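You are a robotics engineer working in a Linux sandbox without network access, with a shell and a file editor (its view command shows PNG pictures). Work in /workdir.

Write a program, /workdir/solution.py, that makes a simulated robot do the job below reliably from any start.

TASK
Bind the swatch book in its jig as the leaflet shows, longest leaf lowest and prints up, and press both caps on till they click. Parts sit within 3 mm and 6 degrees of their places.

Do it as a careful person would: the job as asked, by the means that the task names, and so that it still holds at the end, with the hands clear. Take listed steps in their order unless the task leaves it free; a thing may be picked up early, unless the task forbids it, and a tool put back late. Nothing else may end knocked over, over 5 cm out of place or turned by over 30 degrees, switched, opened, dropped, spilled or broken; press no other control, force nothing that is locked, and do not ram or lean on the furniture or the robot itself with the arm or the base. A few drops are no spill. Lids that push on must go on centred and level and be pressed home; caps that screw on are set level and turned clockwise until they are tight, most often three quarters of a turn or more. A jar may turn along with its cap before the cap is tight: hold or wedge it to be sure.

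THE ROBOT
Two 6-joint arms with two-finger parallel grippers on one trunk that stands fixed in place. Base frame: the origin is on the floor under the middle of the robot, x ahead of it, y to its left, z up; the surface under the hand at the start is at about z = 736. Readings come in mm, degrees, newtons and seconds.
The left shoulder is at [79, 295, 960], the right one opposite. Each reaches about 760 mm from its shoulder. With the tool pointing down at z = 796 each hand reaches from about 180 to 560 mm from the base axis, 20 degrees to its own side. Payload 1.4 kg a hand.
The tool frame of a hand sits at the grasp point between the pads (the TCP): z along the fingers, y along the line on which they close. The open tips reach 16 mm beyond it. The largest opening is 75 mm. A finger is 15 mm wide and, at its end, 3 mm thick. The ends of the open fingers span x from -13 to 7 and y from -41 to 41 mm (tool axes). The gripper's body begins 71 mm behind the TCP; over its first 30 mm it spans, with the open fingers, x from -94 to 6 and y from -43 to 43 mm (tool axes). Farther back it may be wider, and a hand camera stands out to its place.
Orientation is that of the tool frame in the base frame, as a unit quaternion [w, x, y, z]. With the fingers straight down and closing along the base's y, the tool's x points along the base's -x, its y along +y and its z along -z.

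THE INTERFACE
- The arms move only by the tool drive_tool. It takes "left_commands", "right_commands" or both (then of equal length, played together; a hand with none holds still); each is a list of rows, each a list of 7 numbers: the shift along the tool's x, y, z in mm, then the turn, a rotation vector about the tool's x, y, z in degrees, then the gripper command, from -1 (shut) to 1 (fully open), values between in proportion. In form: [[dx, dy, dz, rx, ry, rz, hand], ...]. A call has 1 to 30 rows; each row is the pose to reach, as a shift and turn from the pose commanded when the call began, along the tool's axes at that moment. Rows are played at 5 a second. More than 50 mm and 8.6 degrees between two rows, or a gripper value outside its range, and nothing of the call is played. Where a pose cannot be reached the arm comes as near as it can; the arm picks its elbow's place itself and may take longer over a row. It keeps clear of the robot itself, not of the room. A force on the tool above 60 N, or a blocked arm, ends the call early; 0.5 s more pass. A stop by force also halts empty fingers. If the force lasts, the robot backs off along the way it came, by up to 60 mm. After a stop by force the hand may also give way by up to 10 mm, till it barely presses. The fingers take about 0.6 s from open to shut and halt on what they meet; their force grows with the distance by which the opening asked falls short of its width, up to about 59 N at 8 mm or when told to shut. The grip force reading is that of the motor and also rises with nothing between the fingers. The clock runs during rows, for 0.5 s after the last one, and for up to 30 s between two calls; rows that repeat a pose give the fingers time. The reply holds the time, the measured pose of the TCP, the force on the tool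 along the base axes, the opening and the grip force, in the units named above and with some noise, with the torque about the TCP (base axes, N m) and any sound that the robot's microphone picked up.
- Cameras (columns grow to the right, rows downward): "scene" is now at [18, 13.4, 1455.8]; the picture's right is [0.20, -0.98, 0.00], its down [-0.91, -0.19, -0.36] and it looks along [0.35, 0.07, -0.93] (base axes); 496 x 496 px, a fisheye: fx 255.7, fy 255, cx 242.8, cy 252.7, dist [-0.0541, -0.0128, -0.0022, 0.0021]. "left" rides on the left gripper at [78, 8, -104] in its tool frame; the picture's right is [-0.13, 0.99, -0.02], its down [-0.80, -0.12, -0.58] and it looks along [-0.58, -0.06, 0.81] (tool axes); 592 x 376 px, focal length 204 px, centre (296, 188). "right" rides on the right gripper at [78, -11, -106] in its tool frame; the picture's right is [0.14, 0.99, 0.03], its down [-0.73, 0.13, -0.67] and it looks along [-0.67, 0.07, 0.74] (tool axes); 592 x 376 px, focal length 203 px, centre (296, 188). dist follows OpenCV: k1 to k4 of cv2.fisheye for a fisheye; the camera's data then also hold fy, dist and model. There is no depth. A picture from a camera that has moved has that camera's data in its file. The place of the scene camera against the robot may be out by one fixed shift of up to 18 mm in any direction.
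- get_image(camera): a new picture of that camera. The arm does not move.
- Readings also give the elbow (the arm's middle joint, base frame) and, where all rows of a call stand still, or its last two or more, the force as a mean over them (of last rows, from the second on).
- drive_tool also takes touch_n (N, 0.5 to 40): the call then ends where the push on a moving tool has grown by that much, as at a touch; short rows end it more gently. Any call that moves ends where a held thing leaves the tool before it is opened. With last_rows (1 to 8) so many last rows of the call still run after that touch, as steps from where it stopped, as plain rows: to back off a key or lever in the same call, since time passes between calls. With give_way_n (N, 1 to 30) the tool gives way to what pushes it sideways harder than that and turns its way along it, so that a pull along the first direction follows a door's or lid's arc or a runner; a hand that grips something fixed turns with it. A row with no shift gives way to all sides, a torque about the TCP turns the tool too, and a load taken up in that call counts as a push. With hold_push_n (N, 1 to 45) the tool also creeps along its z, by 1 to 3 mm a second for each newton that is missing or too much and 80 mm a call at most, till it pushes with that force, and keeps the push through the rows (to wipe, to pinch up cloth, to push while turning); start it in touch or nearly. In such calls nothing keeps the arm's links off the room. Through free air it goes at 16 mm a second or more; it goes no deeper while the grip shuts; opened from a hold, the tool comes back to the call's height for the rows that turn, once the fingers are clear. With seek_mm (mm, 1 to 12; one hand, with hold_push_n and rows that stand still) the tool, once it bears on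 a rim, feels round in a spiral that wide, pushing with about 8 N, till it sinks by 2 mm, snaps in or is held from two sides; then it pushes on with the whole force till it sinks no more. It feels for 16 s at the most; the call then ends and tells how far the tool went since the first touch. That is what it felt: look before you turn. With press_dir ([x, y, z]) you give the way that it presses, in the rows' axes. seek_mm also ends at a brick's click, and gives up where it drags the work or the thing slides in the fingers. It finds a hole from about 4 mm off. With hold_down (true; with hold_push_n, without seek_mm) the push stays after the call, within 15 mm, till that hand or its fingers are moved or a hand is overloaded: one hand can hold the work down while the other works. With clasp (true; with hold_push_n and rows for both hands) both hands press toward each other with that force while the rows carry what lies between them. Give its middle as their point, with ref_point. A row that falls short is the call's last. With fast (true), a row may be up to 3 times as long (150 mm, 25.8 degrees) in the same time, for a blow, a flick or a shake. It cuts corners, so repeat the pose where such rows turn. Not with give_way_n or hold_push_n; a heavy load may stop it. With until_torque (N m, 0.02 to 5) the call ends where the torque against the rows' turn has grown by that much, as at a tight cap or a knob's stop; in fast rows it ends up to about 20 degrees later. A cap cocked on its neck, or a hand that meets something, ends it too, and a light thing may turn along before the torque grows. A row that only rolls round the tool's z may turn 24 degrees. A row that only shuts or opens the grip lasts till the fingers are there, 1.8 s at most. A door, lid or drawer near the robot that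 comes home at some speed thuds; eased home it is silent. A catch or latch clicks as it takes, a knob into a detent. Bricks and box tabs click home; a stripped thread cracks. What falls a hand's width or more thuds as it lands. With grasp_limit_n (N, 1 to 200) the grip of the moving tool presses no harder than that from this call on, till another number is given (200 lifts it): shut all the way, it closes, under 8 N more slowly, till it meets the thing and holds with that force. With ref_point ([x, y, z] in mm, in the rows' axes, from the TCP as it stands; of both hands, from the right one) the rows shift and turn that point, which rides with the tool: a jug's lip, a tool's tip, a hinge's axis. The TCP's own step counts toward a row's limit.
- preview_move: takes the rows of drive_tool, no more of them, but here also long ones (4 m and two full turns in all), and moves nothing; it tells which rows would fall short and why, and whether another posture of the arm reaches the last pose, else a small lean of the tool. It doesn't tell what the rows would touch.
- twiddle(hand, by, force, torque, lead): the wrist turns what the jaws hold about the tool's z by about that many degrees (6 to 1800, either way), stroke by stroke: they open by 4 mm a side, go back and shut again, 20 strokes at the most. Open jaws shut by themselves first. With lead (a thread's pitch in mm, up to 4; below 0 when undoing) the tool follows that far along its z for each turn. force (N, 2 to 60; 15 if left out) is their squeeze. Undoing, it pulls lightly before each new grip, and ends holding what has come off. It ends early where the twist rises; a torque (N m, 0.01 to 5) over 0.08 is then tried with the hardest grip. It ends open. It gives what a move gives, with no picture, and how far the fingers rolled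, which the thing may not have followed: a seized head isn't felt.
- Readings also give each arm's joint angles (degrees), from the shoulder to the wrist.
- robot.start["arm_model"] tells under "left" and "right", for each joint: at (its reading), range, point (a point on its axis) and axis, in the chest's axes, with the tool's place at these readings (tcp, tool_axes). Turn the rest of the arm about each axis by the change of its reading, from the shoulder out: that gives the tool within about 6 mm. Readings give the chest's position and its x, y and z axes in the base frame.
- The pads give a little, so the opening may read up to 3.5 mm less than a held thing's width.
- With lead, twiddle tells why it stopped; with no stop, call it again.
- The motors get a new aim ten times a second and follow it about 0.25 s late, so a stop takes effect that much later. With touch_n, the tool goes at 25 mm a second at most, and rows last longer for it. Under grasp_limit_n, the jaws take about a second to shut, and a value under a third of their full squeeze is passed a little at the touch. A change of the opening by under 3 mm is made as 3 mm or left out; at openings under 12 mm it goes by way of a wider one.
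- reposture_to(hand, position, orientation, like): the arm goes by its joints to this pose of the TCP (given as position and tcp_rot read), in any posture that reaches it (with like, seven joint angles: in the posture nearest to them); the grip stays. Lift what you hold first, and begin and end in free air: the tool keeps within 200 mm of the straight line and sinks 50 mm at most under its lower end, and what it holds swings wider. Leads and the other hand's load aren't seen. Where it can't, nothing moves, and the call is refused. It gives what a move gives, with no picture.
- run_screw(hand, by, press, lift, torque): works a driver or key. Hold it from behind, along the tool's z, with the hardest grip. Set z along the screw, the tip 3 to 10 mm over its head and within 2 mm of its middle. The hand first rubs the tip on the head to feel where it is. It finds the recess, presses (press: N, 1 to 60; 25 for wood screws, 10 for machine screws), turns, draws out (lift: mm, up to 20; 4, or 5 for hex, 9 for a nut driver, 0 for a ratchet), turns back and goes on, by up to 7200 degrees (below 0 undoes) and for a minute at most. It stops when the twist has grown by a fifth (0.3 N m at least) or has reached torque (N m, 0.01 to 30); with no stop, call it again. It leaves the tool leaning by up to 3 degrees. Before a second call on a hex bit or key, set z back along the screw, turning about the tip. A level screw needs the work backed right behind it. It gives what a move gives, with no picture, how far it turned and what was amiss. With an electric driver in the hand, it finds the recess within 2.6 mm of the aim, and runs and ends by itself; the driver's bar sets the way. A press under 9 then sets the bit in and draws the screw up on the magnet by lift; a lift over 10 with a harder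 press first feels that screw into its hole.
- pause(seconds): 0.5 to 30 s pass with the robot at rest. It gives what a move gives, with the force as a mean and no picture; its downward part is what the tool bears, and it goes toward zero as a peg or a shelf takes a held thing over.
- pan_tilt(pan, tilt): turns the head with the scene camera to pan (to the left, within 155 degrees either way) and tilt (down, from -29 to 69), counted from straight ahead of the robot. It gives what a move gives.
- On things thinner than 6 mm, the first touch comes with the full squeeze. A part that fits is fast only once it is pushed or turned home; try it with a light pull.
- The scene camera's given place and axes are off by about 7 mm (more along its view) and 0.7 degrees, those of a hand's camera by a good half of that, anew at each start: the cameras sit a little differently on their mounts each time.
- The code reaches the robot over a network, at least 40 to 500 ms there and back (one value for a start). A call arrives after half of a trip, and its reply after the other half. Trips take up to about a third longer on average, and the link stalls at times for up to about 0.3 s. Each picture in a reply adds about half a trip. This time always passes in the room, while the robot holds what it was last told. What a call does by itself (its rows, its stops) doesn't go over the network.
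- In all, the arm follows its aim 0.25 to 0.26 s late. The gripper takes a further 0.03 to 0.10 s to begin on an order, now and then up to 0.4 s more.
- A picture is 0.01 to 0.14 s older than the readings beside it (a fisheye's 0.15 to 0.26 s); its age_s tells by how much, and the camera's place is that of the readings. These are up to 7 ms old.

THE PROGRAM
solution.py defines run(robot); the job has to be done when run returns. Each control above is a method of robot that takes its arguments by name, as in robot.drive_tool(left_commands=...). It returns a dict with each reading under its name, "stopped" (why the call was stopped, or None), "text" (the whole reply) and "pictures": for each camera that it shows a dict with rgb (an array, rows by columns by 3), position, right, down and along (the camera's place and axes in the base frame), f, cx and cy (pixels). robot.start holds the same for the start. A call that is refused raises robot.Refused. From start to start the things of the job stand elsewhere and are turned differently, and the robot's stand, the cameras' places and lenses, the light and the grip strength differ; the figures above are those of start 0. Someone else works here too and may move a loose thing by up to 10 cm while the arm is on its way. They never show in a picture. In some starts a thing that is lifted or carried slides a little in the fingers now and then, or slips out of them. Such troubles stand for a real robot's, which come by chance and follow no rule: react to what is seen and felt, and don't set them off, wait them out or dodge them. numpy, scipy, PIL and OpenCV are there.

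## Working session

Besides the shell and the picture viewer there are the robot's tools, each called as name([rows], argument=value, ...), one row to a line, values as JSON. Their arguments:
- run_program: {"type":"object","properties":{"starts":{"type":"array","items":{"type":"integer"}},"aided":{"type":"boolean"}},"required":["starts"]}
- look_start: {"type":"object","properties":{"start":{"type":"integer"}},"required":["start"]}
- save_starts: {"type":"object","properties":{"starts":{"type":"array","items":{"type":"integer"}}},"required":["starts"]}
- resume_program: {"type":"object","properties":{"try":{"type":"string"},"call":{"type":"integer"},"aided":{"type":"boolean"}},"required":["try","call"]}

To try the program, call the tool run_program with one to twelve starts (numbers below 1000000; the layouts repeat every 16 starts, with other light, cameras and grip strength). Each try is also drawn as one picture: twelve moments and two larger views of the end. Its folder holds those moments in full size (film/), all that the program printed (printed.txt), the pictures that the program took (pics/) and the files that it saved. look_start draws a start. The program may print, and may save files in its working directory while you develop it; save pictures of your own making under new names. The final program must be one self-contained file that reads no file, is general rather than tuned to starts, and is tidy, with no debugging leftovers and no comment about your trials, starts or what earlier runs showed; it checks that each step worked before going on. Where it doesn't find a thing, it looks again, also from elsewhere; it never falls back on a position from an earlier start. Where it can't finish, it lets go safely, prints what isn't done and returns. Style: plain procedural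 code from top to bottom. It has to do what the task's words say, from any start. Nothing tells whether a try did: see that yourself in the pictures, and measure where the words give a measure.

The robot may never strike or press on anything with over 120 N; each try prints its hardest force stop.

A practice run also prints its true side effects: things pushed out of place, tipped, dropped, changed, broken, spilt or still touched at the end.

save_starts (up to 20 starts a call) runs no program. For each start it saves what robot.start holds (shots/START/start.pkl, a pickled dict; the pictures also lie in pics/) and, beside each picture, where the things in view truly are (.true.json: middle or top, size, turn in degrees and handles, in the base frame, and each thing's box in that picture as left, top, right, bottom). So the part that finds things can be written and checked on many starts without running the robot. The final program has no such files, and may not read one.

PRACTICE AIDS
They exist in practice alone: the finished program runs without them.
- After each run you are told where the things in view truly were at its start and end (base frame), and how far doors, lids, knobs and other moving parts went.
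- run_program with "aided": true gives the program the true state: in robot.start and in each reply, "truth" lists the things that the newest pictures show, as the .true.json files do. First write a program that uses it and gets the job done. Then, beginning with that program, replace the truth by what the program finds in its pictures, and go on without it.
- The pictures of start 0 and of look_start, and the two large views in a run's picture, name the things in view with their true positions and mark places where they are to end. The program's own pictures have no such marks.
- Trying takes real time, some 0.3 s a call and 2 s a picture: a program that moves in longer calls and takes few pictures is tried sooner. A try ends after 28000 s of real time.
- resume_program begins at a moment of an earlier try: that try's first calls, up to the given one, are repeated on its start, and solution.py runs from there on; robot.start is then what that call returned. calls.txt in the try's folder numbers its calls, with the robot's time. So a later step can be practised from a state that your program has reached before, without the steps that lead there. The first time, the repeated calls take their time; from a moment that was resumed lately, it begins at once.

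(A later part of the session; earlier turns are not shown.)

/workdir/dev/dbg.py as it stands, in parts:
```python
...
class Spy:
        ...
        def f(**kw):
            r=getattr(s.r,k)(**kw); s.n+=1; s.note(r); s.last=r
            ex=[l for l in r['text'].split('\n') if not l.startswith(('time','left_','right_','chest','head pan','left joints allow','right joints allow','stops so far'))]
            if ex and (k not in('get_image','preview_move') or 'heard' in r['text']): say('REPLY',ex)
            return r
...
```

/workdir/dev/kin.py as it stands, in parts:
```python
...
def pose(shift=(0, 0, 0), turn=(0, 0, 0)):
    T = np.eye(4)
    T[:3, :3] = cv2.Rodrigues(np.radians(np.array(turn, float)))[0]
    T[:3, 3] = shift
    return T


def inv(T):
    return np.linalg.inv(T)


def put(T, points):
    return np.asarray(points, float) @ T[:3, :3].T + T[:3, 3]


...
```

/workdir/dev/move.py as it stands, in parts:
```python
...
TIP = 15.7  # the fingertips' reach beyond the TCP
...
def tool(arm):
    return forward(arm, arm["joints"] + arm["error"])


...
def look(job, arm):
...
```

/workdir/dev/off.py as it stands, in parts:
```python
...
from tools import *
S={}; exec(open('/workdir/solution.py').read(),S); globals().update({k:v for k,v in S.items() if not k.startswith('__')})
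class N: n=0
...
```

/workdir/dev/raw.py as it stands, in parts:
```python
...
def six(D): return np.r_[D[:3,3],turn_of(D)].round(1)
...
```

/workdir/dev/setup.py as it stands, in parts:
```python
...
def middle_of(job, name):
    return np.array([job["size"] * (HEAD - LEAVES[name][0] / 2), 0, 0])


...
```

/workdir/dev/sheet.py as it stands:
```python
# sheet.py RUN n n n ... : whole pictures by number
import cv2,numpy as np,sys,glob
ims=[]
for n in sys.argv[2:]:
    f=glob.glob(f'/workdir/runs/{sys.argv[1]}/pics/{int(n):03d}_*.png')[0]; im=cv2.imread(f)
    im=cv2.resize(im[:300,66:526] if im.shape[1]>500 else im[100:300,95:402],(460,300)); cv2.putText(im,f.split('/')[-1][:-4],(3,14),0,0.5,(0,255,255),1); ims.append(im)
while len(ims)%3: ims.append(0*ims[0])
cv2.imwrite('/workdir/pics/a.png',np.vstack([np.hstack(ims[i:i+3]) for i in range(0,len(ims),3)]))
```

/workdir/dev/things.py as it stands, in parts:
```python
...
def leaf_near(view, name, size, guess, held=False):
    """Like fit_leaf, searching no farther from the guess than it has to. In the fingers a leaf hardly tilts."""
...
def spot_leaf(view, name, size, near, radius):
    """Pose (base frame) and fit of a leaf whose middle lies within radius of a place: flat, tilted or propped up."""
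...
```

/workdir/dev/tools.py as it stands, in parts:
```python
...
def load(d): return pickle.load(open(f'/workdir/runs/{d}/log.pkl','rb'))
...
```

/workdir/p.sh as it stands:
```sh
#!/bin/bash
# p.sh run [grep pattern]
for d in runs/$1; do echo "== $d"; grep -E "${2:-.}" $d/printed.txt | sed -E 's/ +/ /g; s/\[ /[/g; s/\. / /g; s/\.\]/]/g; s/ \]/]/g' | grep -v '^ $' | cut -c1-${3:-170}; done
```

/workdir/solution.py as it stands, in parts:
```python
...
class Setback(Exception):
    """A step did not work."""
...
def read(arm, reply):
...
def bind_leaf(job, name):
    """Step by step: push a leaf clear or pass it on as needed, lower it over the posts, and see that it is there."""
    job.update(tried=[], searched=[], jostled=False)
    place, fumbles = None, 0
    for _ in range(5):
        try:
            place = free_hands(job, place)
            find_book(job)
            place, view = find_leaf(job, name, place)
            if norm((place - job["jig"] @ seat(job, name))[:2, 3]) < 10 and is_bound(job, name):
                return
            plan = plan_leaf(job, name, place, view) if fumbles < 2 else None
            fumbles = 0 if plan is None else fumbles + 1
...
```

```bash
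cd /workdir && cat resume.sh; cat dev/job_resume.py; sed -n 88,101p runs/079_start5018/calls.txt; grep -n "def leaf_near" -A 32 dev/things.py; grep -n "def fit_leaf" -A 40 dev/things.py
```

```text
#!/bin/bash
# resume.sh RUN KEY : debug build that goes on from a checkpoint of that run
cd /workdir/dev; python3 - "$@" <<'P'
import sys,pickle,base64,re
run,key=sys.argv[1:3]; D=pickle.load(open(f'/workdir/runs/{run}/log.pkl','rb')); key=[k for k in D['ckpt'] if str(k).startswith(key)][0]
s=open('job.py').read()
a=s.index('        calibrate(job'); b=s.index('        for name in LEAVES')
s=s[:a]+f'''        import base64; old=pickle.loads(base64.b64decode({base64.b64encode(D['ckpt'][key])!r}))
        for arm,o in zip(job["arms"],old.pop("arms")): o.pop("heard",0); o.pop("lens"); arm.update(o)
        old.pop("heard",0); job.update(old); JOB[:]=[job]
'''+('''        for arm in job["arms"]: read(arm,robot.start); arm.update(aim=arm["joints"],adrift=True,opening=max(20,arm["width"]),parked=False)
''' if len(sys.argv)>3 else '')+s[b:]
s=s.replace('for name in LEAVES:','for name in list(LEAVES)[job["leaves"]:]:').replace('for which in 0, 1:','for which in list(job["bare"]):')
s=s.replace('new_arm(robot, hand, job["heard"])','dict(robot=robot,hitches=[],heard=job["heard"])').replace('o.pop("lens"); ','')
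open('job_resume.py','w').write(s)
print(re.findall(r'#(\d+) CHECKPOINT %s'%key,open(f'/workdir/runs/{run}/printed.txt').read()))
P
cd ..; ./build.sh setup hand leaves caps job_resume dbg
# ---------------------------------------------------------------- the job


def stand_clear(job):
    """Let go of whatever is held and take both hands away."""
    for _ in range(3):
        try:
            free_hands(job, None)
            for arm in job["arms"]:
                park(job, arm)
            return
        except (Setback, job["robot"].Refused) as trouble:
            print(f"while standing clear: {trouble}")


def run(robot):
    job = {"robot": robot, "table": 740.0, "head_error": np.eye(4), "leaflet": None, "widths": [], "heard": [],
           "tried": [], "searched": [], "leaves": 0, "bare": [0, 1], "tumble": 0, "jostled": False}
    job["arms"] = [dict(robot=robot,hitches=[],heard=job["heard"]) for hand in HANDS]
    try:
        import base64; old=pickle.loads(base64.b64decode(b'gASVoRUAAAAAAAB9lCiMBXRhYmxllIwWbnVtcHkuX2NvcmUubXVsdGlhcnJheZSMBnNjYWxhcpSTlIwFbnVtcHmUjAVkdHlwZZSTlIwCZjiUiYiHlFKUKEsDjAE8lE5OTkr/////Sv////9LAHSUYkMIFb5FGMZCh0CUhpRSlIwKaGVhZF9lcnJvcpRoAowMX3JlY29uc3RydWN0lJOUaAWMB25kYXJyYXmUk5RLAIWUQwFilIeUUpQoSwFLBEsEhpRoColDgBs8pnf//+8/Cj+mMpZaRz8AAAAAAAAAAAA8qZVHwAJA9z6mMpZaR78aPKZ3///vPwAAAAAAAAAAeBYVwz8tJsAAAAAAAAAAAAAAAAAAAAAAAAAAAAAA8D/A5jW+zhkuwAAAAAAAAAAAAAAAAAAAAAAAAAAAAAAAAAAAAAAAAPA/lHSUYowHbGVhZmxldJRoEmgUSwCFlGgWh5RSlChLAUsuSwOGlGgKiUJQBAAAStzCNwyqhkAULgNZB6h9wBW+RRjGQodAyuh9/yzihkBSRUlX3Yd6wBW+RRjGQodAS/U4x00ah0CQXI9Vs2d3wBW+RRjGQodAzAH0jm5Sh0DOc9VTiUd0wBW+RRjGQodATQ6vVo+Kh0AMixtSXydxwBW+RRjGQodAzhpqHrDCh0CURMOgag5swBW+RRjGQodATycl5tD6h0APc0+dFs5lwBW+RRjGQodAzzPgrfEyiEAWQ7czhRtfwBW+RRjGQodAUECbdRJriEAOoM8s3ZpSwBW+RRjGQodA0UxWPTOjiEAQ9J+X1Gg4wBW+RRjGQodAUlkRBVTbiEAQmP6Dy5k5QBW+RRjGQodAgwvF7A5yikAwSYA2axs8QBW+RRjGQodAtL141MkIjEBQ+gHpCp0+QBW+RRjGQodA5W8svISfjUDA1cFNVY9AQBW+RRjGQodAFiLgoz82j0BQrgInJdBBQBW+RRjGQodAJOrJRX1mkEDghkMA9RBDQBW+RRjGQodAPMOjudoxkUBoX4TZxFFEQBW+RRjGQodAVJx9LTj9kUAIOMWylJJFQBW+RRjGQodAbXVXoZXIkkCYEAaMZNNGQBW+RRjGQodAhk4xFfOTk0Ag6UZlNBRIQBW+RRjGQodAnicLiVBflEC4wYc+BFVJQBW+RRjGQodAtgDl/K0qlUBImsgX1JVKQBW+RRjGQodA1tsqWUoPlUBA5GwCf3MRQBW+RRjGQodA9LZwtebzlEBAYS1X9DhGwBW+RRjGQodAFJK2EYPYlECEL1RHLFBXwBW+RRjGQodAMm38bR+9lEAz14gx78FhwBW+RRjGQodAUUhCyruhlECllmc/yNtnwBW+RRjGQodAcCOIJliGlEAWVkZNofVtwBW+RRjGQodAj/7Ng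vRqlEDEipItvQdywBW+RRjGQodArtkT35BPlEB86oG0qRR1wBW+RRjGQodAzbRZOy00lEA0SnE7liF4wBW+RRjGQodA7I+fl8kYlEDvqWDCgi57wBW+RRjGQodAC2vl82X9k0CmCVBJbzt+wBW+RRjGQodAKkYrUALik0CwtB/oLaSAwBW+RRjGQodASCFxrJ7Gk0CMZJcrpCqCwBW+RRjGQodAaPy2CDurk0BoFA9vGrGDwBW+RRjGQodAp6kAOTbpkkAaZrzR6T+DwBW+RRjGQodA51ZKaTEnkkDMt2k0uc6CwBW+RRjGQodAJwSUmSxlkUB+CReXiF2CwBW+RRjGQodAZrHdySejkEAvW8T5V+yBwBW+RRjGQodATL1O9EXCj0DgrHFcJ3uBwBW+RRjGQodAzBfiVDw+jkCS/h6/9gmBwBW+RRjGQodATHJ1tTK6jEBEUMwhxpiAwBW+RRjGQodAy8wIFik2i0D1oXmElSeAwBW+RRjGQodASyecdh+yiUBO503OyWx/wBW+RRjGQodAyoEv1xUuiECwiqiTaIp+wBW+RRjGQodAlHSUYowGd2lkdGhzlF2UKEdATOzMzMzMzUdATOzMzMzMzUdATOzMzMzMzUdATOzMzMzMzUdATOzMzMzMzUdATOzMzMzMzWWMBWhlYXJklF2UjAV0cmllZJRdlChoEmgUSwCFlGgWh5RSlChLAUsESwSGlGgKiUOAhnzCgR700r+2UqNT2xfuPwo7j+RPY8U/8sfdV4oSg0DH3CfHkx3qPxwXktUPw9U/LlRmb8fn3b8KfoxcbgtqQNJst5R5wt+/JBnUnpSDYL+e5pgLIsjrv/ZxW5ZKN4hAAAAAAAAAAAAAAAAAAAAAAAAAAAAAAAAAAAAAAAAA8D+UdJRiaBJoFEsAhZRoFoeUUpQoSwFLBEsEhpRoColDgKvgFTMtt7c/5vhPchLb7z8DY8Kmm9GUP837JfjP5ntAvRGNZlFs7z9e12zhqT+4v74x4tUm8MQ/5kjF9HqqWsCdPZG6FxfFPxSDzkRBtHM/Z8NTh/CP779CZ7HGBHOHQAAAAAAAAAAAAAAAAAAAAAAAAAAAAAAAAAAAAAAAAPA/lHSUYmWMCHNlYXJjaGVklF2UjAZsZWF2ZXOUSwOMBGJhcmWUXZQoSwBLAWWMBnR1bWJsZZRLAIwHam9zdGxlZJSJjARhcm1zlF2UKH2UKIwEYmFzZZRoEmgUSwCFlGgWh5RSlChLAUsDhZRoColDGGZmZmZm5k1AZmZmZma+ckAAAAAAAACOQJR0lGKMBm9mZnNldJRHQDP+l4Ce6NSMBXVwcGVylEdAcIBwep+mmIwEZm9yZZRHQG+HdKJFg+WMBGJlbmSUaARoCkMIICMi5KV8K0CUhpRSlIwFd3Jpc3SUR0BSfF1iEklVjAR0b29slGgSaBRLAIWUaBaHlFKUKEsBSwOFlGgKiUMYiyVfilb4RUCsJpt1Fmy1P7f6MPTSyGRAlHSUYowEaGFuZJSMBGxlZnSUjAVlcnJvcpRoEmgUSwCFlGgWh5RSlChLAUsGhZRoColDMNW7W4Q4weO/gf1yg08t7b+lI+2wR8C8P7bRmYZtSOS/IbDJz6oF8r/6qoTx5ZT/P5R0lGKMBGtpY2uUaBJoFEsAhZRoFoeUUpQoSwFLAksGhpRoColDYAAAAAAAAPQ/AAAAAAAA9D8AAAAAAAD0PzPYqAYJ8fQ/VMRD77ls8z8AAAAAAAD0PwAAAAAAAPQ/AAAAAAAA9D8AAAAAAAD0Py8D12UBbfc/Xr8zU/Xg9T8AAAAAAAD0P5R0lGKMB29wZW5pbmeUR0BRgAAAAAAAjARoZWxklE6MBnBhcmtlZJSIjAZhZHJpZnSUiYwHaGl0Y2hlc5RdlGglaCaMBmpvaW50c5RoEmgUSwCFlGgWh5RSlChLAUsGhZRoColDMMHm+qg7zUtAnT49UhlnEUDDLXVnuDlaQDNvYg7s71FAY25KSYwn8z9PeZO388r8v5R0lGKMB3Bvc3R1cmWUXZQoR8BLzMzMzMzNR0ARMzMzMzMzRwAAAAAAAAAAR0BaOZmZmZmaR0BR8zMzMzMzR0BWMzMzMzMzRz/8zMzMzMzNZYwFd2lkdGiUR0BRgAAAAAAAjAVmb3JjZZRdlChHv+mZmZmZmZpHv/MzMzMzMzNHP9mZmZmZmZpljANhaW2UaBJoFEsAhZRoFoeUUpQoSwFLBoWUaAqJQzBIHYRWe9hLQMGLPhWKABFAU3PlRzo/WkB6Q21duOhRQOmKggDH4/Q/VGSWbWDU/L+UdJRijAtnaXZlbl9tb3VudJRoEmgUSwCFlGgWh5RSlChLAUsESwSGlGgKiUOAHjWAuCUWrL8lHA5WBP7nv5EUm1AWGuW/V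JRmtYO8VEAZNMd0Y/PvPwJYqfxu3qe/q4R3rqrGnr9AJQ6VmtkkQP3PkkyJz4C/K+Bb3kYf5b/s6+LbggnoP+jhMiIg31nAAAAAAAAAAAAAAAAAAAAAAAAAAAAAAAAAAAAAAAAA8D+UdJRijAVtb3VudJRoEmgUSwCFlGgWh5RSlChLAUsESwSGlGgKiUOACs51bly7rb8DVQ/ZawXov/eMwhxmD+W/98x56/tfU0C8Szwdl/HvP7r61t0AZaq/BBDAoIj7nb+q6IxFK5UiQN2H7ul6eIi/Xu31GNgT5b/jREzRIBPoP5PAF0ueulrAAAAAAAAAAAAAAAAAAAAAAAAAAAAAAAAAAAAAAAAA8D+UdJRijARsZW5zlH2UKIwIcG9zaXRpb26UaBJoFEsAhZRoFoeUUpQoSwFLA4WUaAqJQxgAAAAAAIBoQGZmZmZmBnxAZmZmZmZukUCUdJRijAVyaWdodJRoEmgUSwCFlGgWh5RSlChLAUsDhZRoColDGK7YX3ZPHqY/SS7/If327z9seHqlLEOMP5R0lGKMBGRvd26UaBJoFEsAhZRoFoeUUpQoSwFLA4WUaAqJQxgFo5I6AU3oP9cS8kHPZqW/vAUSFD/G5D+UdJRijAVhbG9uZ5RoEmgUSwCFlGgWh5RSlChLAUsDhZRoColDGNqs+lxtxeQ/L26jAbwFkr+8dJMYBFbov5R0lGKMAWaUR0BokAAAAAAAjAJjeJRHQHKAAAAAAACMAmN5lEdAZ4AAAAAAAIwFYWdlX3OURz+ibpeNT987dYwGb3JpZ2lulGgSaBRLAIWUaBaHlFKUKEsBSwRLBIaUaAqJQ4DonrXhmrrVvyjYMGJgGe6/iZbvEJ7VY7+FIzhXxKKCQPFD9ylXGe4/dXXHo1+61b/Uz5RrOvNzv1Iny1ocyW5AIvsDbtfLbj9TDMnh9hlwv9TbNfrg/+8/BtSf7jQQiEAAAAAAAAAAAAAAAAAAAAAAAAAAAAAAAAAAAAAAAADwP5R0lGJ1fZQoaD9oEmgUSwCFlGgWh5RSlChLAUsDhZRoColDGGZmZmZm5k1AmpmZmZnBcsAAAAAAAACOQJR0lGJoRkdAM/t0OCbcTWhHR0Bwfzk7jloeaEhHQG+IrdwMZwloSWgEaApDCHjtX/GBhitAlIaUUpRoTUdAUn481MclmGhOaBJoFEsAhZRoFoeUUpQoSwFLA4WUaAqJQxjF8O4jxv9FQA0rGd3WXK8/sKEqIkPJZECUdJRiaFWMBXJpZ2h0lGhXaBJoFEsAhZRoFoeUUpQoSwFLBoWUaAqJQzAYXuwGxA/hv0QLUNwyi88/I7hbk8ft67+//CUk11MDQOOscRKUAvA/ipJIgaeR9z+UdJRiaF5oEmgUSwCFlGgWh5RSlChLAUsCSwaGlGgKiUNgAAAAAAAA9D8AAAAAAAD0PwAAAAAAAPQ/tEPAvlH57j9mZmZmZmb+P/4BqcZHA/M/AAAAAAAA9D8AAAAAAAD0PwAAAAAAAPQ/bJ2InoqC9T8vhhXyE7/0P+ZhHjtOX/U/lHSUYmhlR0BSwAAAAAAAaGZOaGeJaGiJaGldlGglaCZoa2gSaBRLAIWUaBaHlFKUKEsBSwaFlGgKiUMwJ4ZIsn7DM0B2BoniJU1NQHuLQRZhhkpAg885VnI3TkCa/MAsOOAswEBOetWTX1xAlHSUYmhyXZQoR0AzszMzMzMzR0BNQAAAAAAARwAAAAAAAAAAR0BKmZmZmZmaR0BOMzMzMzMzR0BS4AAAAAAAR0BcYAAAAAAAZWh0R0BSuZmZmZmaaHVdlChHwCozMzMzMzNHwAZmZmZmZmZHv7mZmZmZmZplaHdoEmgUSwCFlGgWh5RSlChLAUsGhZRoColDMHZfGbbnUzNAoVjxZFokTkCHsquHlvdJQFFno+M2f05ACiWVTdrtLsAuC8vxNIlcQJR0lGJofmgSaBRLAIWUaBaHlFKUKEsBSwRLBIaUaAqJQ4CzjYl23QjHP3uQomtTW+i/WkF4kIjw47/ukDcjWOpUQNIhnoaTb+8/MI7r61L5xT9/8FZoffKyPyBgH40T6yLAiE0ktPHsqT8Jj5jhpgPkvxlFuoN66ug/uNS3WMyDWsAAAAAAAAAAAAAAAAAAAAAAAAAAAAAAAAAAAAAAAADwP5R0lGJohWgSaBRLAIWUaBaHlFKUKEsBSwRLBIaUaAqJQ4AWM3BQdwvHP/QB/5KVTOi/JB7+90wC5L8oWM/gmV5UQMVyi5CacO8/RRUDfuK5xT/o8EmFqqazP2hNsxWmdBrAQSuGlOZ+qD9q8RLs2Rnkv8OpYIsI2ug/kjJtT4+TWcAAAAAAAAAAAAAAAAAAAAAAAAAAAAAAAAAAAAAAAADwP5R0lGJojH2UKIwIcG9za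XRpb26UaBJoFEsAhZRoFoeUUpQoSwFLA4WUaAqJQxgzMzMzM5NrQM3MzMzMHGLAzczMzMwOkUCUdJRijAVyaWdodJRoEmgUSwCFlGgWh5RSlChLAUsDhZRoColDGKRwPQrXo8i/qaROQBNh7z/wFkhQ/Bijv5R0lGKMBGRvd26UaBJoFEsAhZRoFoeUUpQoSwFLA4WUaAqJQxh3LSEf9GzoP+AtkKD4McY/J6CJsOHp4z+UdJRijAVhbG9uZ5RoEmgUSwCFlGgWh5RSlChLAUsDhZRoColDGJSHhVrTvOM/5fIf0m9ftz++wRcmUwXpv5R0lGJoqkdAatMzMzMzM4wCY3iUR0BygAAAAAAAjAJjeZRHQGeAAAAAAACMBWFnZV9zlEc/o/fO2RaHK3WMA2ppZ5RoEmgUSwCFlGgWh5RSlChLAUsESwSGlGgKiUOAH1eODZLFuD+h1658f9nvv7tavGGkGG+/M6kYEz7jgED6QoeAh9nvP5SZSFQoxrg/S8l7NwZxYr/wEZML/mRewCRot043XWU/AOXU8W0qbb/SprWT6//vPyu4PklvUIdAAAAAAAAAAAAAAAAAAAAAAAAAAAAAAAAAAAAAAAAA8D+UdJRiaK5OdWVqDQEAAGgSaBRLAIWUaBaHlFKUKEsBSwRLBIaUaAqJQ4Aan/BMG/i1P9qRymvH4e+/AAAAAAAAAACjeZVLM+6AQNqRymvH4e8/Gp/wTBv4tT8AAAAAAAAAAPzwVUetvl3AAAAAAAAAAAAAAAAAAAAAAAAAAAAAAPA/Fb5FGMZyh0AAAAAAAAAAAAAAAAAAAAAAAAAAAAAAAAAAAAAAAADwP5R0lGKMBGJvb2uUaBJoFEsAhZRoFoeUUpQoSwFLBEsEhpRoColDgOrp4Wc9/+8/1+DRCBXmi78AAAAAAAAAAJ/1TJxZ2FlA1+DRCBXmiz/q6eFnPf/vPwAAAAAAAAAASK5xDSY/C0AAAAAAAAAAAAAAAAAAAAAAAAAAAAAA8D8AAAAAAAAQQAAAAAAAAAAAAAAAAAAAAAAAAAAAAAAAAAAAAAAAAPA/lHSUYowEaG9tZZRdlChoBGgKQwi7TLdGSvlZQJSGlFKUaARoCkMIdnfKHSFWBkCUhpRSlGgEaApDCMF21n2qHeM/lIaUUpRljARzaXpllGgEaApDCEGyzpUHJPE/lIaUUpR1Lg=='))
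        for arm,o in zip(job["arms"],old.pop("arms")): o.pop("heard",0); arm.update(o)
        old.pop("heard",0); job.update(old); JOB[:]=[job]
        for name in list(LEAVES)[job["leaves"]:]:
            checkpoint(job, name)  #D
            bind_leaf(job, name)
        checkpoint(job, "square")  #D
        square_stack(job)
        for which in list(job["bare"]):
            checkpoint(job, which)  #D
            cap_post(job, which)
        print("The book is bound, and both caps have clicked.")
        if not square_stack(job):
            print("Not done: the leaves do not lie square.")
        next(views_of_posts(job))  #D
    except (Setback, robot.Refused) as trouble:
        undone = list(LEAVES)[job["leaves"]:] + ["a cap"] * len(job["bare"])
        print(f"Stopped: {trouble}. Not in place: {', '.join(undone)}.")
    stand_clear(job)
    survey(job)  #D
88 237.1 s drive_tool
89 237.6 s get_image
90 244.9 s drive_tool
91 252.0 s drive_tool
92 253.7 s drive_tool
93 254.9 s drive_tool
94 255.4 s get_image
95 258.3 s preview_move
96 258.8 s preview_move
97 259.4 s preview_move
98 266.4 s drive_tool
99 269.3 s drive_tool
100 269.8 s get_image
101 271.4 s preview_move
87:def leaf_near(view, name, size, guess, held=False):
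88-    """Like fit_leaf, searching no farther from the guess than it has to. In the fingers a leaf hardly tilts."""
89-    seen, quality = None, -9
90-    for reach, tilts, enough in (0, (0,), 0.85), (10, (0,), 0.5 if held else 0.7), (16, (0, 7, -7, 15, -15), 0):
91-        other, better = fit_leaf(view, name, size, guess, reach, tilts, 0.3 if held else 1.0)
92-        if better > quality + 0.06:
93-            seen, quality = other, better
94-        if quality > enough:
95-            break
96-    view["leaf"] = name, seen, size  #D
97-    view["q"] = quality  #D
98-    return seen, quality
99-
100-
101-def spot_leaf(view, name, size, near, radius):
102-    """Pose (base frame) and fit of a leaf whose middle lies within radius of a place: flat, tilted or propped up."""
103-    (x, y, z), (length, colour) = near, LEAVES[name]
104-    about = pose((-size * (length if colour else length - 2 * HEAD), 0, 0), (0, 0, 180))
105-    middle = np.array([size * (HEAD - length / 2), 0, 0])
106-    seen, quality = None, -9
107-    for rise, pitches, tilts, enough in ((0, [0], [0], 0.88), (0, [0], [0, 7, -7, 15, -15, 25, -25], 0.8),
108-                                        (20, [0, 12, -12, 24, -24, 36, -36], [0, 7, -7], 0)):
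109-        T = match(view, leaf_boxes(name, size), z + rise, (x - radius, x + radius), (y - radius, y + radius),
110-                  range(0, 360, 4), 2.0)[0][1]
111-        guesses = [X @ pose(middle, (0, pitch, 0)) @ pose(-middle) for X in (T, T @ about) for pitch in pitches]
112-        other, better = max((fit_leaf(view, name, size, inv(view["pose"]) @ guess, 16, tilts) for guess in guesses),
113-                            key=lambda fit: fit[1])
114-        if better > quality + 0.06:
115-            seen, quality = other, better
116-        if quality > enough:
117-            break
118-    return view["pose"] @ seen, quality
119-
66:def fit_leaf(view, name, size, guess, reach, tilts, sway=1.0):
67-    """Pose of a leaf in the camera's frame, and how well (0 to 1) its outline, holes and print fit."""
68-    grey, edges, holes = view["colour"].min(2), leaf_strokes(name, size), hole_strokes(size)
69-    smooth = cv2.GaussianBlur(grey, (0, 0), 1)
70-    guess = onto_spots(view, guess, smooth, size * PAIR, (2.2, 6.5, 9), (reach, min(reach, 9)))[0]
71-    fits = []
72-    for roll, pitch in itertools.product(tilts, tilts):
73-        T = guess @ pose(turn=(roll, pitch, 0))
74-        if reach:
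75-            T = fit_pose(view, T, holes, (3, 3, 6, 0.1, 0.1, 3), grey, (4, 2), contrast=0.08)[0]
76-        T, found = fit_pose(view, T, edges, (3, 3, 5, sway, sway, 2), view["colour"], (4, 2.5, 1.5), contrast=0.08)
77-        fits.append((T, 0.6 * share(found[:-24], 15) + 0.4 * share(found[-24:], 24) - np.hypot(roll, pitch) / 400))
78-        if fits[-1][1] > 0.92:
79-            break
80-    T, quality = max(fits, key=lambda fit: fit[1])
81-    paper = sample(view["colour"], pixels(view, put(T, [ring(0, 0, 0, 6)]))).mean()
82-    unshaded = dict(view, colour=view["colour"] / np.clip(paper, 0.5, 1))
83-    view["print"] = box_score(unshaded, leaf_boxes(name, size), T)  #D
84-    return T, min(quality, 0.3 + box_score(unshaded, leaf_boxes(name, size), T))
85-
86-
87-def leaf_near(view, name, size, guess, held=False):
88-    """Like fit_leaf, searching no farther from the guess than it has to. In the fingers a leaf hardly tilts."""
89-    seen, quality = None, -9
90-    for reach, tilts, enough in (0, (0,), 0.85), (10, (0,), 0.5 if held else 0.7), (16, (0, 7, -7, 15, -15), 0):
91-        other, better = fit_leaf(view, name, size, guess, reach, tilts, 0.3 if held else 1.0)
92-        if better > quality + 0.06:
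93-            seen, quality = other, better
94-        if quality > enough:
95-            break
96-    view["leaf"] = name, seen, size  #D
97-    view["q"] = quality  #D
98-    return seen, quality
99-
100-
101-def spot_leaf(view, name, size, near, radius):
102-    """Pose (base frame) and fit of a leaf whose middle lies within radius of a place: flat, tilted or propped up."""
103-    (x, y, z), (length, colour) = near, LEAVES[name]
104-    about = pose((-size * (length if colour else length - 2 * HEAD), 0, 0), (0, 0, 180))
105-    middle = np.array([size * (HEAD - length / 2), 0, 0])
106-    seen, quality = None, -9
```

```bash
cd /workdir && cat > r5018.sh <<'S'
#!/bin/bash
cd /workdir; ./resume.sh 080_start5018 striped x && python3 - "$@" <<'E'
import sys
s=open('/workdir/solution.py').read()
old='''    place, fumbles = None, 0
    for _ in range(20):'''
assert s.count(old)==1
s=s.replace(old,'''    place, fumbles = None, 0
    for _ in range(%s):'''%sys.argv[1])
s=s.replace('''            bind_leaf(job, name)
''','''            bind_leaf(job, name); raise Setback("enough")
''')
open('/workdir/solution.py','w').write(s)
E
S
chmod +x r5018.sh; ./r5018.sh 4
```

```text
['86']
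```

resume_program(try="079_start5018", call=234, aided=true)

```text
start 5018: the program ran to its end; ended at 666 s after 220 calls; force stops 0; side effects: none; picture: runs/081_start5018/film.png
truly, at the start (base frame, mm): floral swatch leaf middle [404.0, 260.0, 763.0], turned -105.0 degrees; striped swatch leaf middle [267.0, -261.0, 760.0], turned 75.0 degrees; spotted swatch leaf middle [489.0, 237.0, 763.0], turned -105.0 degrees; zigzag swatch leaf middle [315.0, 298.0, 763.0], turned -115.0 degrees; title cover middle [357.0, -260.0, 760.0], turned 86.0 degrees; post cap middle [446.0, -360.0, 747.0], turned -155.0 degrees; post cap middle [528.0, -385.0, 747.0], turned 172.0 degrees; short leaf rest middle [312.0, -248.0, 749.0], turned -106.0 degrees; back cover middle [386.0, -25.0, 763.0], turned -96.0 degrees; long leaf rest middle [404.0, 260.0, 750.0], turned -105.0 degrees; leaflet middle [683.0, 15.0, 878.0], turned -104.0 degrees
truly, at the end (base frame, mm): floral swatch leaf middle [386.0, -24.0, 753.0], turned -96.0 degrees; striped swatch leaf middle [388.0, -6.0, 757.0], turned -97.0 degrees; spotted swatch leaf middle [489.0, 237.0, 763.0], turned -105.0 degrees; zigzag swatch leaf middle [315.0, 298.0, 763.0], turned -115.0 degrees; title cover middle [344.0, -266.0, 760.0], turned 87.0 degrees; post cap middle [446.0, -360.0, 747.0], turned -155.0 degrees; post cap middle [528.0, -385.0, 747.0], turned 172.0 degrees; short leaf rest middle [298.0, -255.0, 749.0], turned -105.0 degrees; long leaf rest middle [404.0, 260.0, 750.0], turned -105.0 degrees
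```

```bash
cd /workdir && ./p.sh '081_start5018' . 150 | head -24; cat dev/raw.py; cat runs/079_start5018/pics/287_right.json | head -c 600; ls runs/079_start5018/pics | grep 287
```

```text
== runs/081_start5018
#0 CHECKPOINT striped leaf
#10 scene striped leaf [(1.4, array([250., -337])), (1.1, array([297., -153])), (0.87, array([237., -361])), (0.81, array([302., -128])), (0.65, array
#16 found striped leaf 0.988 [244.6 -338.5 763 -1.6 -0.7 -105.2]
#140 spots 79
#150 take right [-85 0 9 173.9 0 46.6] 0.986 [245.2 -336.6 763.1 -0.8 -0.1 -105]
#155 hover [-2.3 -6.7 -14.2 1.5 -3.2 1.2] taps 2 elbow 122
#156 hover [-2.6 -7.6 -14.2 2.1 -3.1 1.3] taps 0 elbow 122
#158 high 2.6 [-0.6 -1.9 -3.4 -0.4 -0.3 0.5] 5.7 0.5
#162 hover [-3 -7.2 -14.4 1.8 -3.1 1.2] taps 1 elbow 123
#164 high 2.62 [-0.8 -2.1 -3.4 -0.5 0.8 0.2] 5.7 1.8
#165 width 53.4 54.1
#167 held [3.8 -1.1 -3.3 0.1 0.3 -0.5]
#178 found striped leaf 0.953 [250.7 27.8 744.7 1.3 -0.8 99]
#188 take left [-42.7 0 13.3 179.3 0 15.7] 0.906 [249.5 26.3 746.9 1.2 -0.4 98.6]
#194 hover [-5.3 0.6 -12.7 -1.1 -1.5 -0.1] taps 3 elbow 78
#195 hover [-3.9 2.6 -13 -1.6 -0.8 -0.1] taps 0 elbow 77
#197 high 0.96 [0.3 0.1 -0.9 -0.9 0.7 0.1] 0.5 2.5
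#198 width 53.2 54.1
#200 held [-0.6 0.1 -0.7 0 0.2 0.1]
#203 tips [95.15 -0.89] 0.835 False
#207 hover [-1.6 -1.6 8.3 -0.9 -0.1 -0.1] taps 1 elbow 62
#209 entered [-0 0.2 -6.8 -0.4 -0.1 -0]
#211 down -0.242
# views from the saved pictures of a run without a log
from vt import *
import json,os
for _f in 'vis','things','move','setup','hand','leaves','caps': exec(open(f'/workdir/dev/{_f}.py').read())
np.set_printoptions(precision=2,suppress=True,linewidth=170)
def say(*a): print(*a)
def six(D): return np.r_[D[:3,3],turn_of(D)].round(1)
class Fake:
    def __init__(s,run):
        s.d=f'/workdir/runs/{run}/pics/'; s.start=pickle.load(open(f'/workdir/shots/{run.split("start")[1]}/start.pkl','rb')); s.n=0
        s.fs=dict(sorted((int(f.split('_')[0]),f) for f in os.listdir(s.d) if f.endswith('png')))
    def pan_tilt(s,**k): pass
    def get_image(s,camera):
        s.n=min(n for n in s.fs if n>s.n); f=s.fs[s.n]; assert camera in f,(f,camera)
        v=json.load(open(s.d+f[:-3]+'json')); v['rgb']=cv2.imread(s.d+f)[...,::-1].copy(); return dict(pictures={camera:v},text='')
def park(job,arm): pass
def look_down(job,arm,*a,**k): arm['width']=75; return look(job,arm)
def rebuild(run):
    r=Fake(run); job={"robot": r, "table": 740.0, "head_error": np.eye(4), "leaflet": None, "widths": [], "heard": [],"tried": [], "searched": [], "leaves": 0, "bare": [0, 1], "tumble": 0}
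    job["arms"]=[new_arm(r,h,job["heard"]) for h in HANDS]; calibrate(job,find_jig(job)); return job
{"position": [242.9, -289.1, 905.5], "right": [-0.9613, 0.2371, 0.1401], "down": [0.2522, 0.9624, 0.1014], "along": [-0.1108, 0.1328, -0.9849], "f": 224.0, "cx": 296.0, "cy": 188.0, "age_s": 0.026}1287_right.json
1287_right.png
287_right.json
287_right.png
```

```bash
cd /workdir/dev && cat > /tmp/e.py <<'E'
from raw import *
D=pickle.load(open('/workdir/runs/080_start5018/log.pkl','rb')); job=pickle.loads(D['ckpt']['striped leaf'])
class F(Fake):
    def __init__(s,run):
        s.d=f'/workdir/runs/{run}/pics/'; s.n=0
        s.fs=dict(sorted((int(f.split('_')[0]),f) for f in os.listdir(s.d) if f.endswith('png')))
r=F('079_start5018'); job['robot']=r; arm=job['arms'][1]; arm['robot']=r; arm['width']=75
name='striped leaf'
r.n=121; v=look(job,arm); place,q=spot_leaf(v,name,job['size'],np.array([267,-261,760.]),60); print(r.n,six(place),q)
r.n=256; arm['width']=68
for i in range(8):
    v=look(job,arm); seen,q=leaf_near(v,name,job['size'],inv(v['pose'])@place); 
    if q>0.6: place=v['pose']@seen
    print(r.n,six(v['pose']@seen),round(q,2),round(v['print'],2),'tool in leaf',six(inv(place)@tool(arm)@pose((0,0,TIP))),arm['joints'].round(1))
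for i in range(14):
    arm['width']=75
    v=look(job,arm); place,q=spot_leaf(v,name,job['size'],put(place,middle_of(job,name)),60); print(r.n,put(place,middle_of(job,name)),six(place)[3:],round(q,2),put(tool(arm),(0,0,TIP)))
E
PYTHONPATH=$PYTHONPATH:. python3 /tmp/e.py
```

```text
128 [ 244.6 -338.8  763.3   -1.7   -0.9 -105.2] 0.988235294117647
266 [ 245.1 -336.7  763.    -0.8   -0.4 -104.9] 0.99 1.2 tool in leaf [-72.2  -1.2  36.8 172.9  -0.3  48. ] [ 34.2  30.7 121.6  52.8  17.9 -34.6]
270 [ 245.3 -336.6  763.1   -0.6   -0.7 -105. ] 0.95 1.2 tool in leaf [ -85.3    6.4    5.5 -173.2    0.7  -41.8] [ 34.6  33.9 122.8  43.7  17.4 -34.8]
272 [ 243.9 -339.9  762.5   -0.8   -0.1 -104.3] 0.93 1.21 tool in leaf [ -79.7    1.3   -1.6 -173.3    0.9  -46.7] [ 34.6  36.8 122.9  44.   17.9 -34.6]
275 [ 244.1 -340.2  762.8   -0.7   -0.2 -104.3] 0.92 1.2 tool in leaf [ -86.8    6.7    6.4 -173.     0.7  -41.2] [ 34.5  32.7 124.3  42.7  17.3 -35.8]
278 [ 244.1 -339.8  763.3   -0.8   -0.5 -104.2] 0.86 1.21 tool in leaf [ -87.     8.5    6.3 -172.5    1.6  -40.5] [ 34.5  32.6 124.3  42.3  17.8 -35.2]
281 [ 243.3 -343.2  760.4   -0.1    0.2 -103.6] 0.29 0.51 tool in leaf [-68.6  -5.4   2.8 171.9   0.9  48.9] [ 34.4  36.3 124.3  45.4  18.2 -35.6]
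284 [ 245.7 -341.1  762.3   -0.8   -0.7 -103.3] 0.21 0.38 tool in leaf [ -69.1   -4.2    5.5 -172.8    0.6  -40.3] [ 34.   29.6 130.2  39.2  17.7 -36.4]
287 [ 243.  -340.4  756.6   -1.1   -0.6 -103.4] 0.26 0.28 tool in leaf [-45.4 -20.6   1.7 170.3   2.2  50.5] [ 33.7  34.4 130.3  42.6  18.7 -36.8]
293 [ 220.39 -298.63  760.93] [  -2.    -0.8 -102.9] 0.95 [ 253.05 -310.19  862.72]
536 [ 219.94 -301.96  761.8 ] [  -1.4    0.  -103.3] 0.79 [ 229.45 -303.04  794.21]
539 [ 221.03 -300.57  761.39] [  -1.3   -0.4 -103.2] 1.0 [ 257.24 -306.82  772.14]
551 [ 218.26 -299.52  760.99] [  -1.9   -0.6 -102.4] 1.0 [ 239.85 -350.35  861.91]
781 [ 216.8  -302.46  760.72] [  -0.8   -1.4 -102.7] 0.66 [ 227.3  -302.99  792.28]
784 [ 217.38 -304.34  760.38] [   0.3   -1.5 -102.6] 0.68 [ 254.67 -309.57  772.8 ]
796 [ 215.97 -297.23  761.15] [  -1.6   -0.7 -102. ] 0.96 [ 238.09 -351.52  862.65]
1056 [ 215.58 -295.81  762.86] [  -0.9   -0.2 -101.9] 0.92 [ 254.17 -305.23  797.13]
1060 [ 217.68 -296.81  764.62] [  -0.2   -1.  -101.9] 0.82 [ 277.61 -299.85  777.4 ]
1084 [ 187.32 -295.62  761.56] [ -2.1  -0.5 -93.9] 0.98 [ 194.64 -333.7   861.59]
1284 [ 187.23 -296.22  761.4 ] [ -0.6  -1.1 -94. ] 0.88 [ 196.69 -296.78  797.04]
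1287 [ 188.17 -296.93  762.12] [ -0.9  -0.2 -94.2] 0.77 [ 232.04 -295.    776.32]
1299 [ 189.07 -299.06  761.6 ] [ -1.9  -0.8 -94.5] 0.98 [ 215.33 -344.3   863.76]
1587 [ 189.62 -297.98  763.12] [ -1.1  -0.2 -94.7] 0.85 [ 226.96 -302.27  800.82]
```

```bash
cd /workdir && python3 dev/sheet.py 079_start5018 272 275 278 281 284 287
```

```text
(no output)
```

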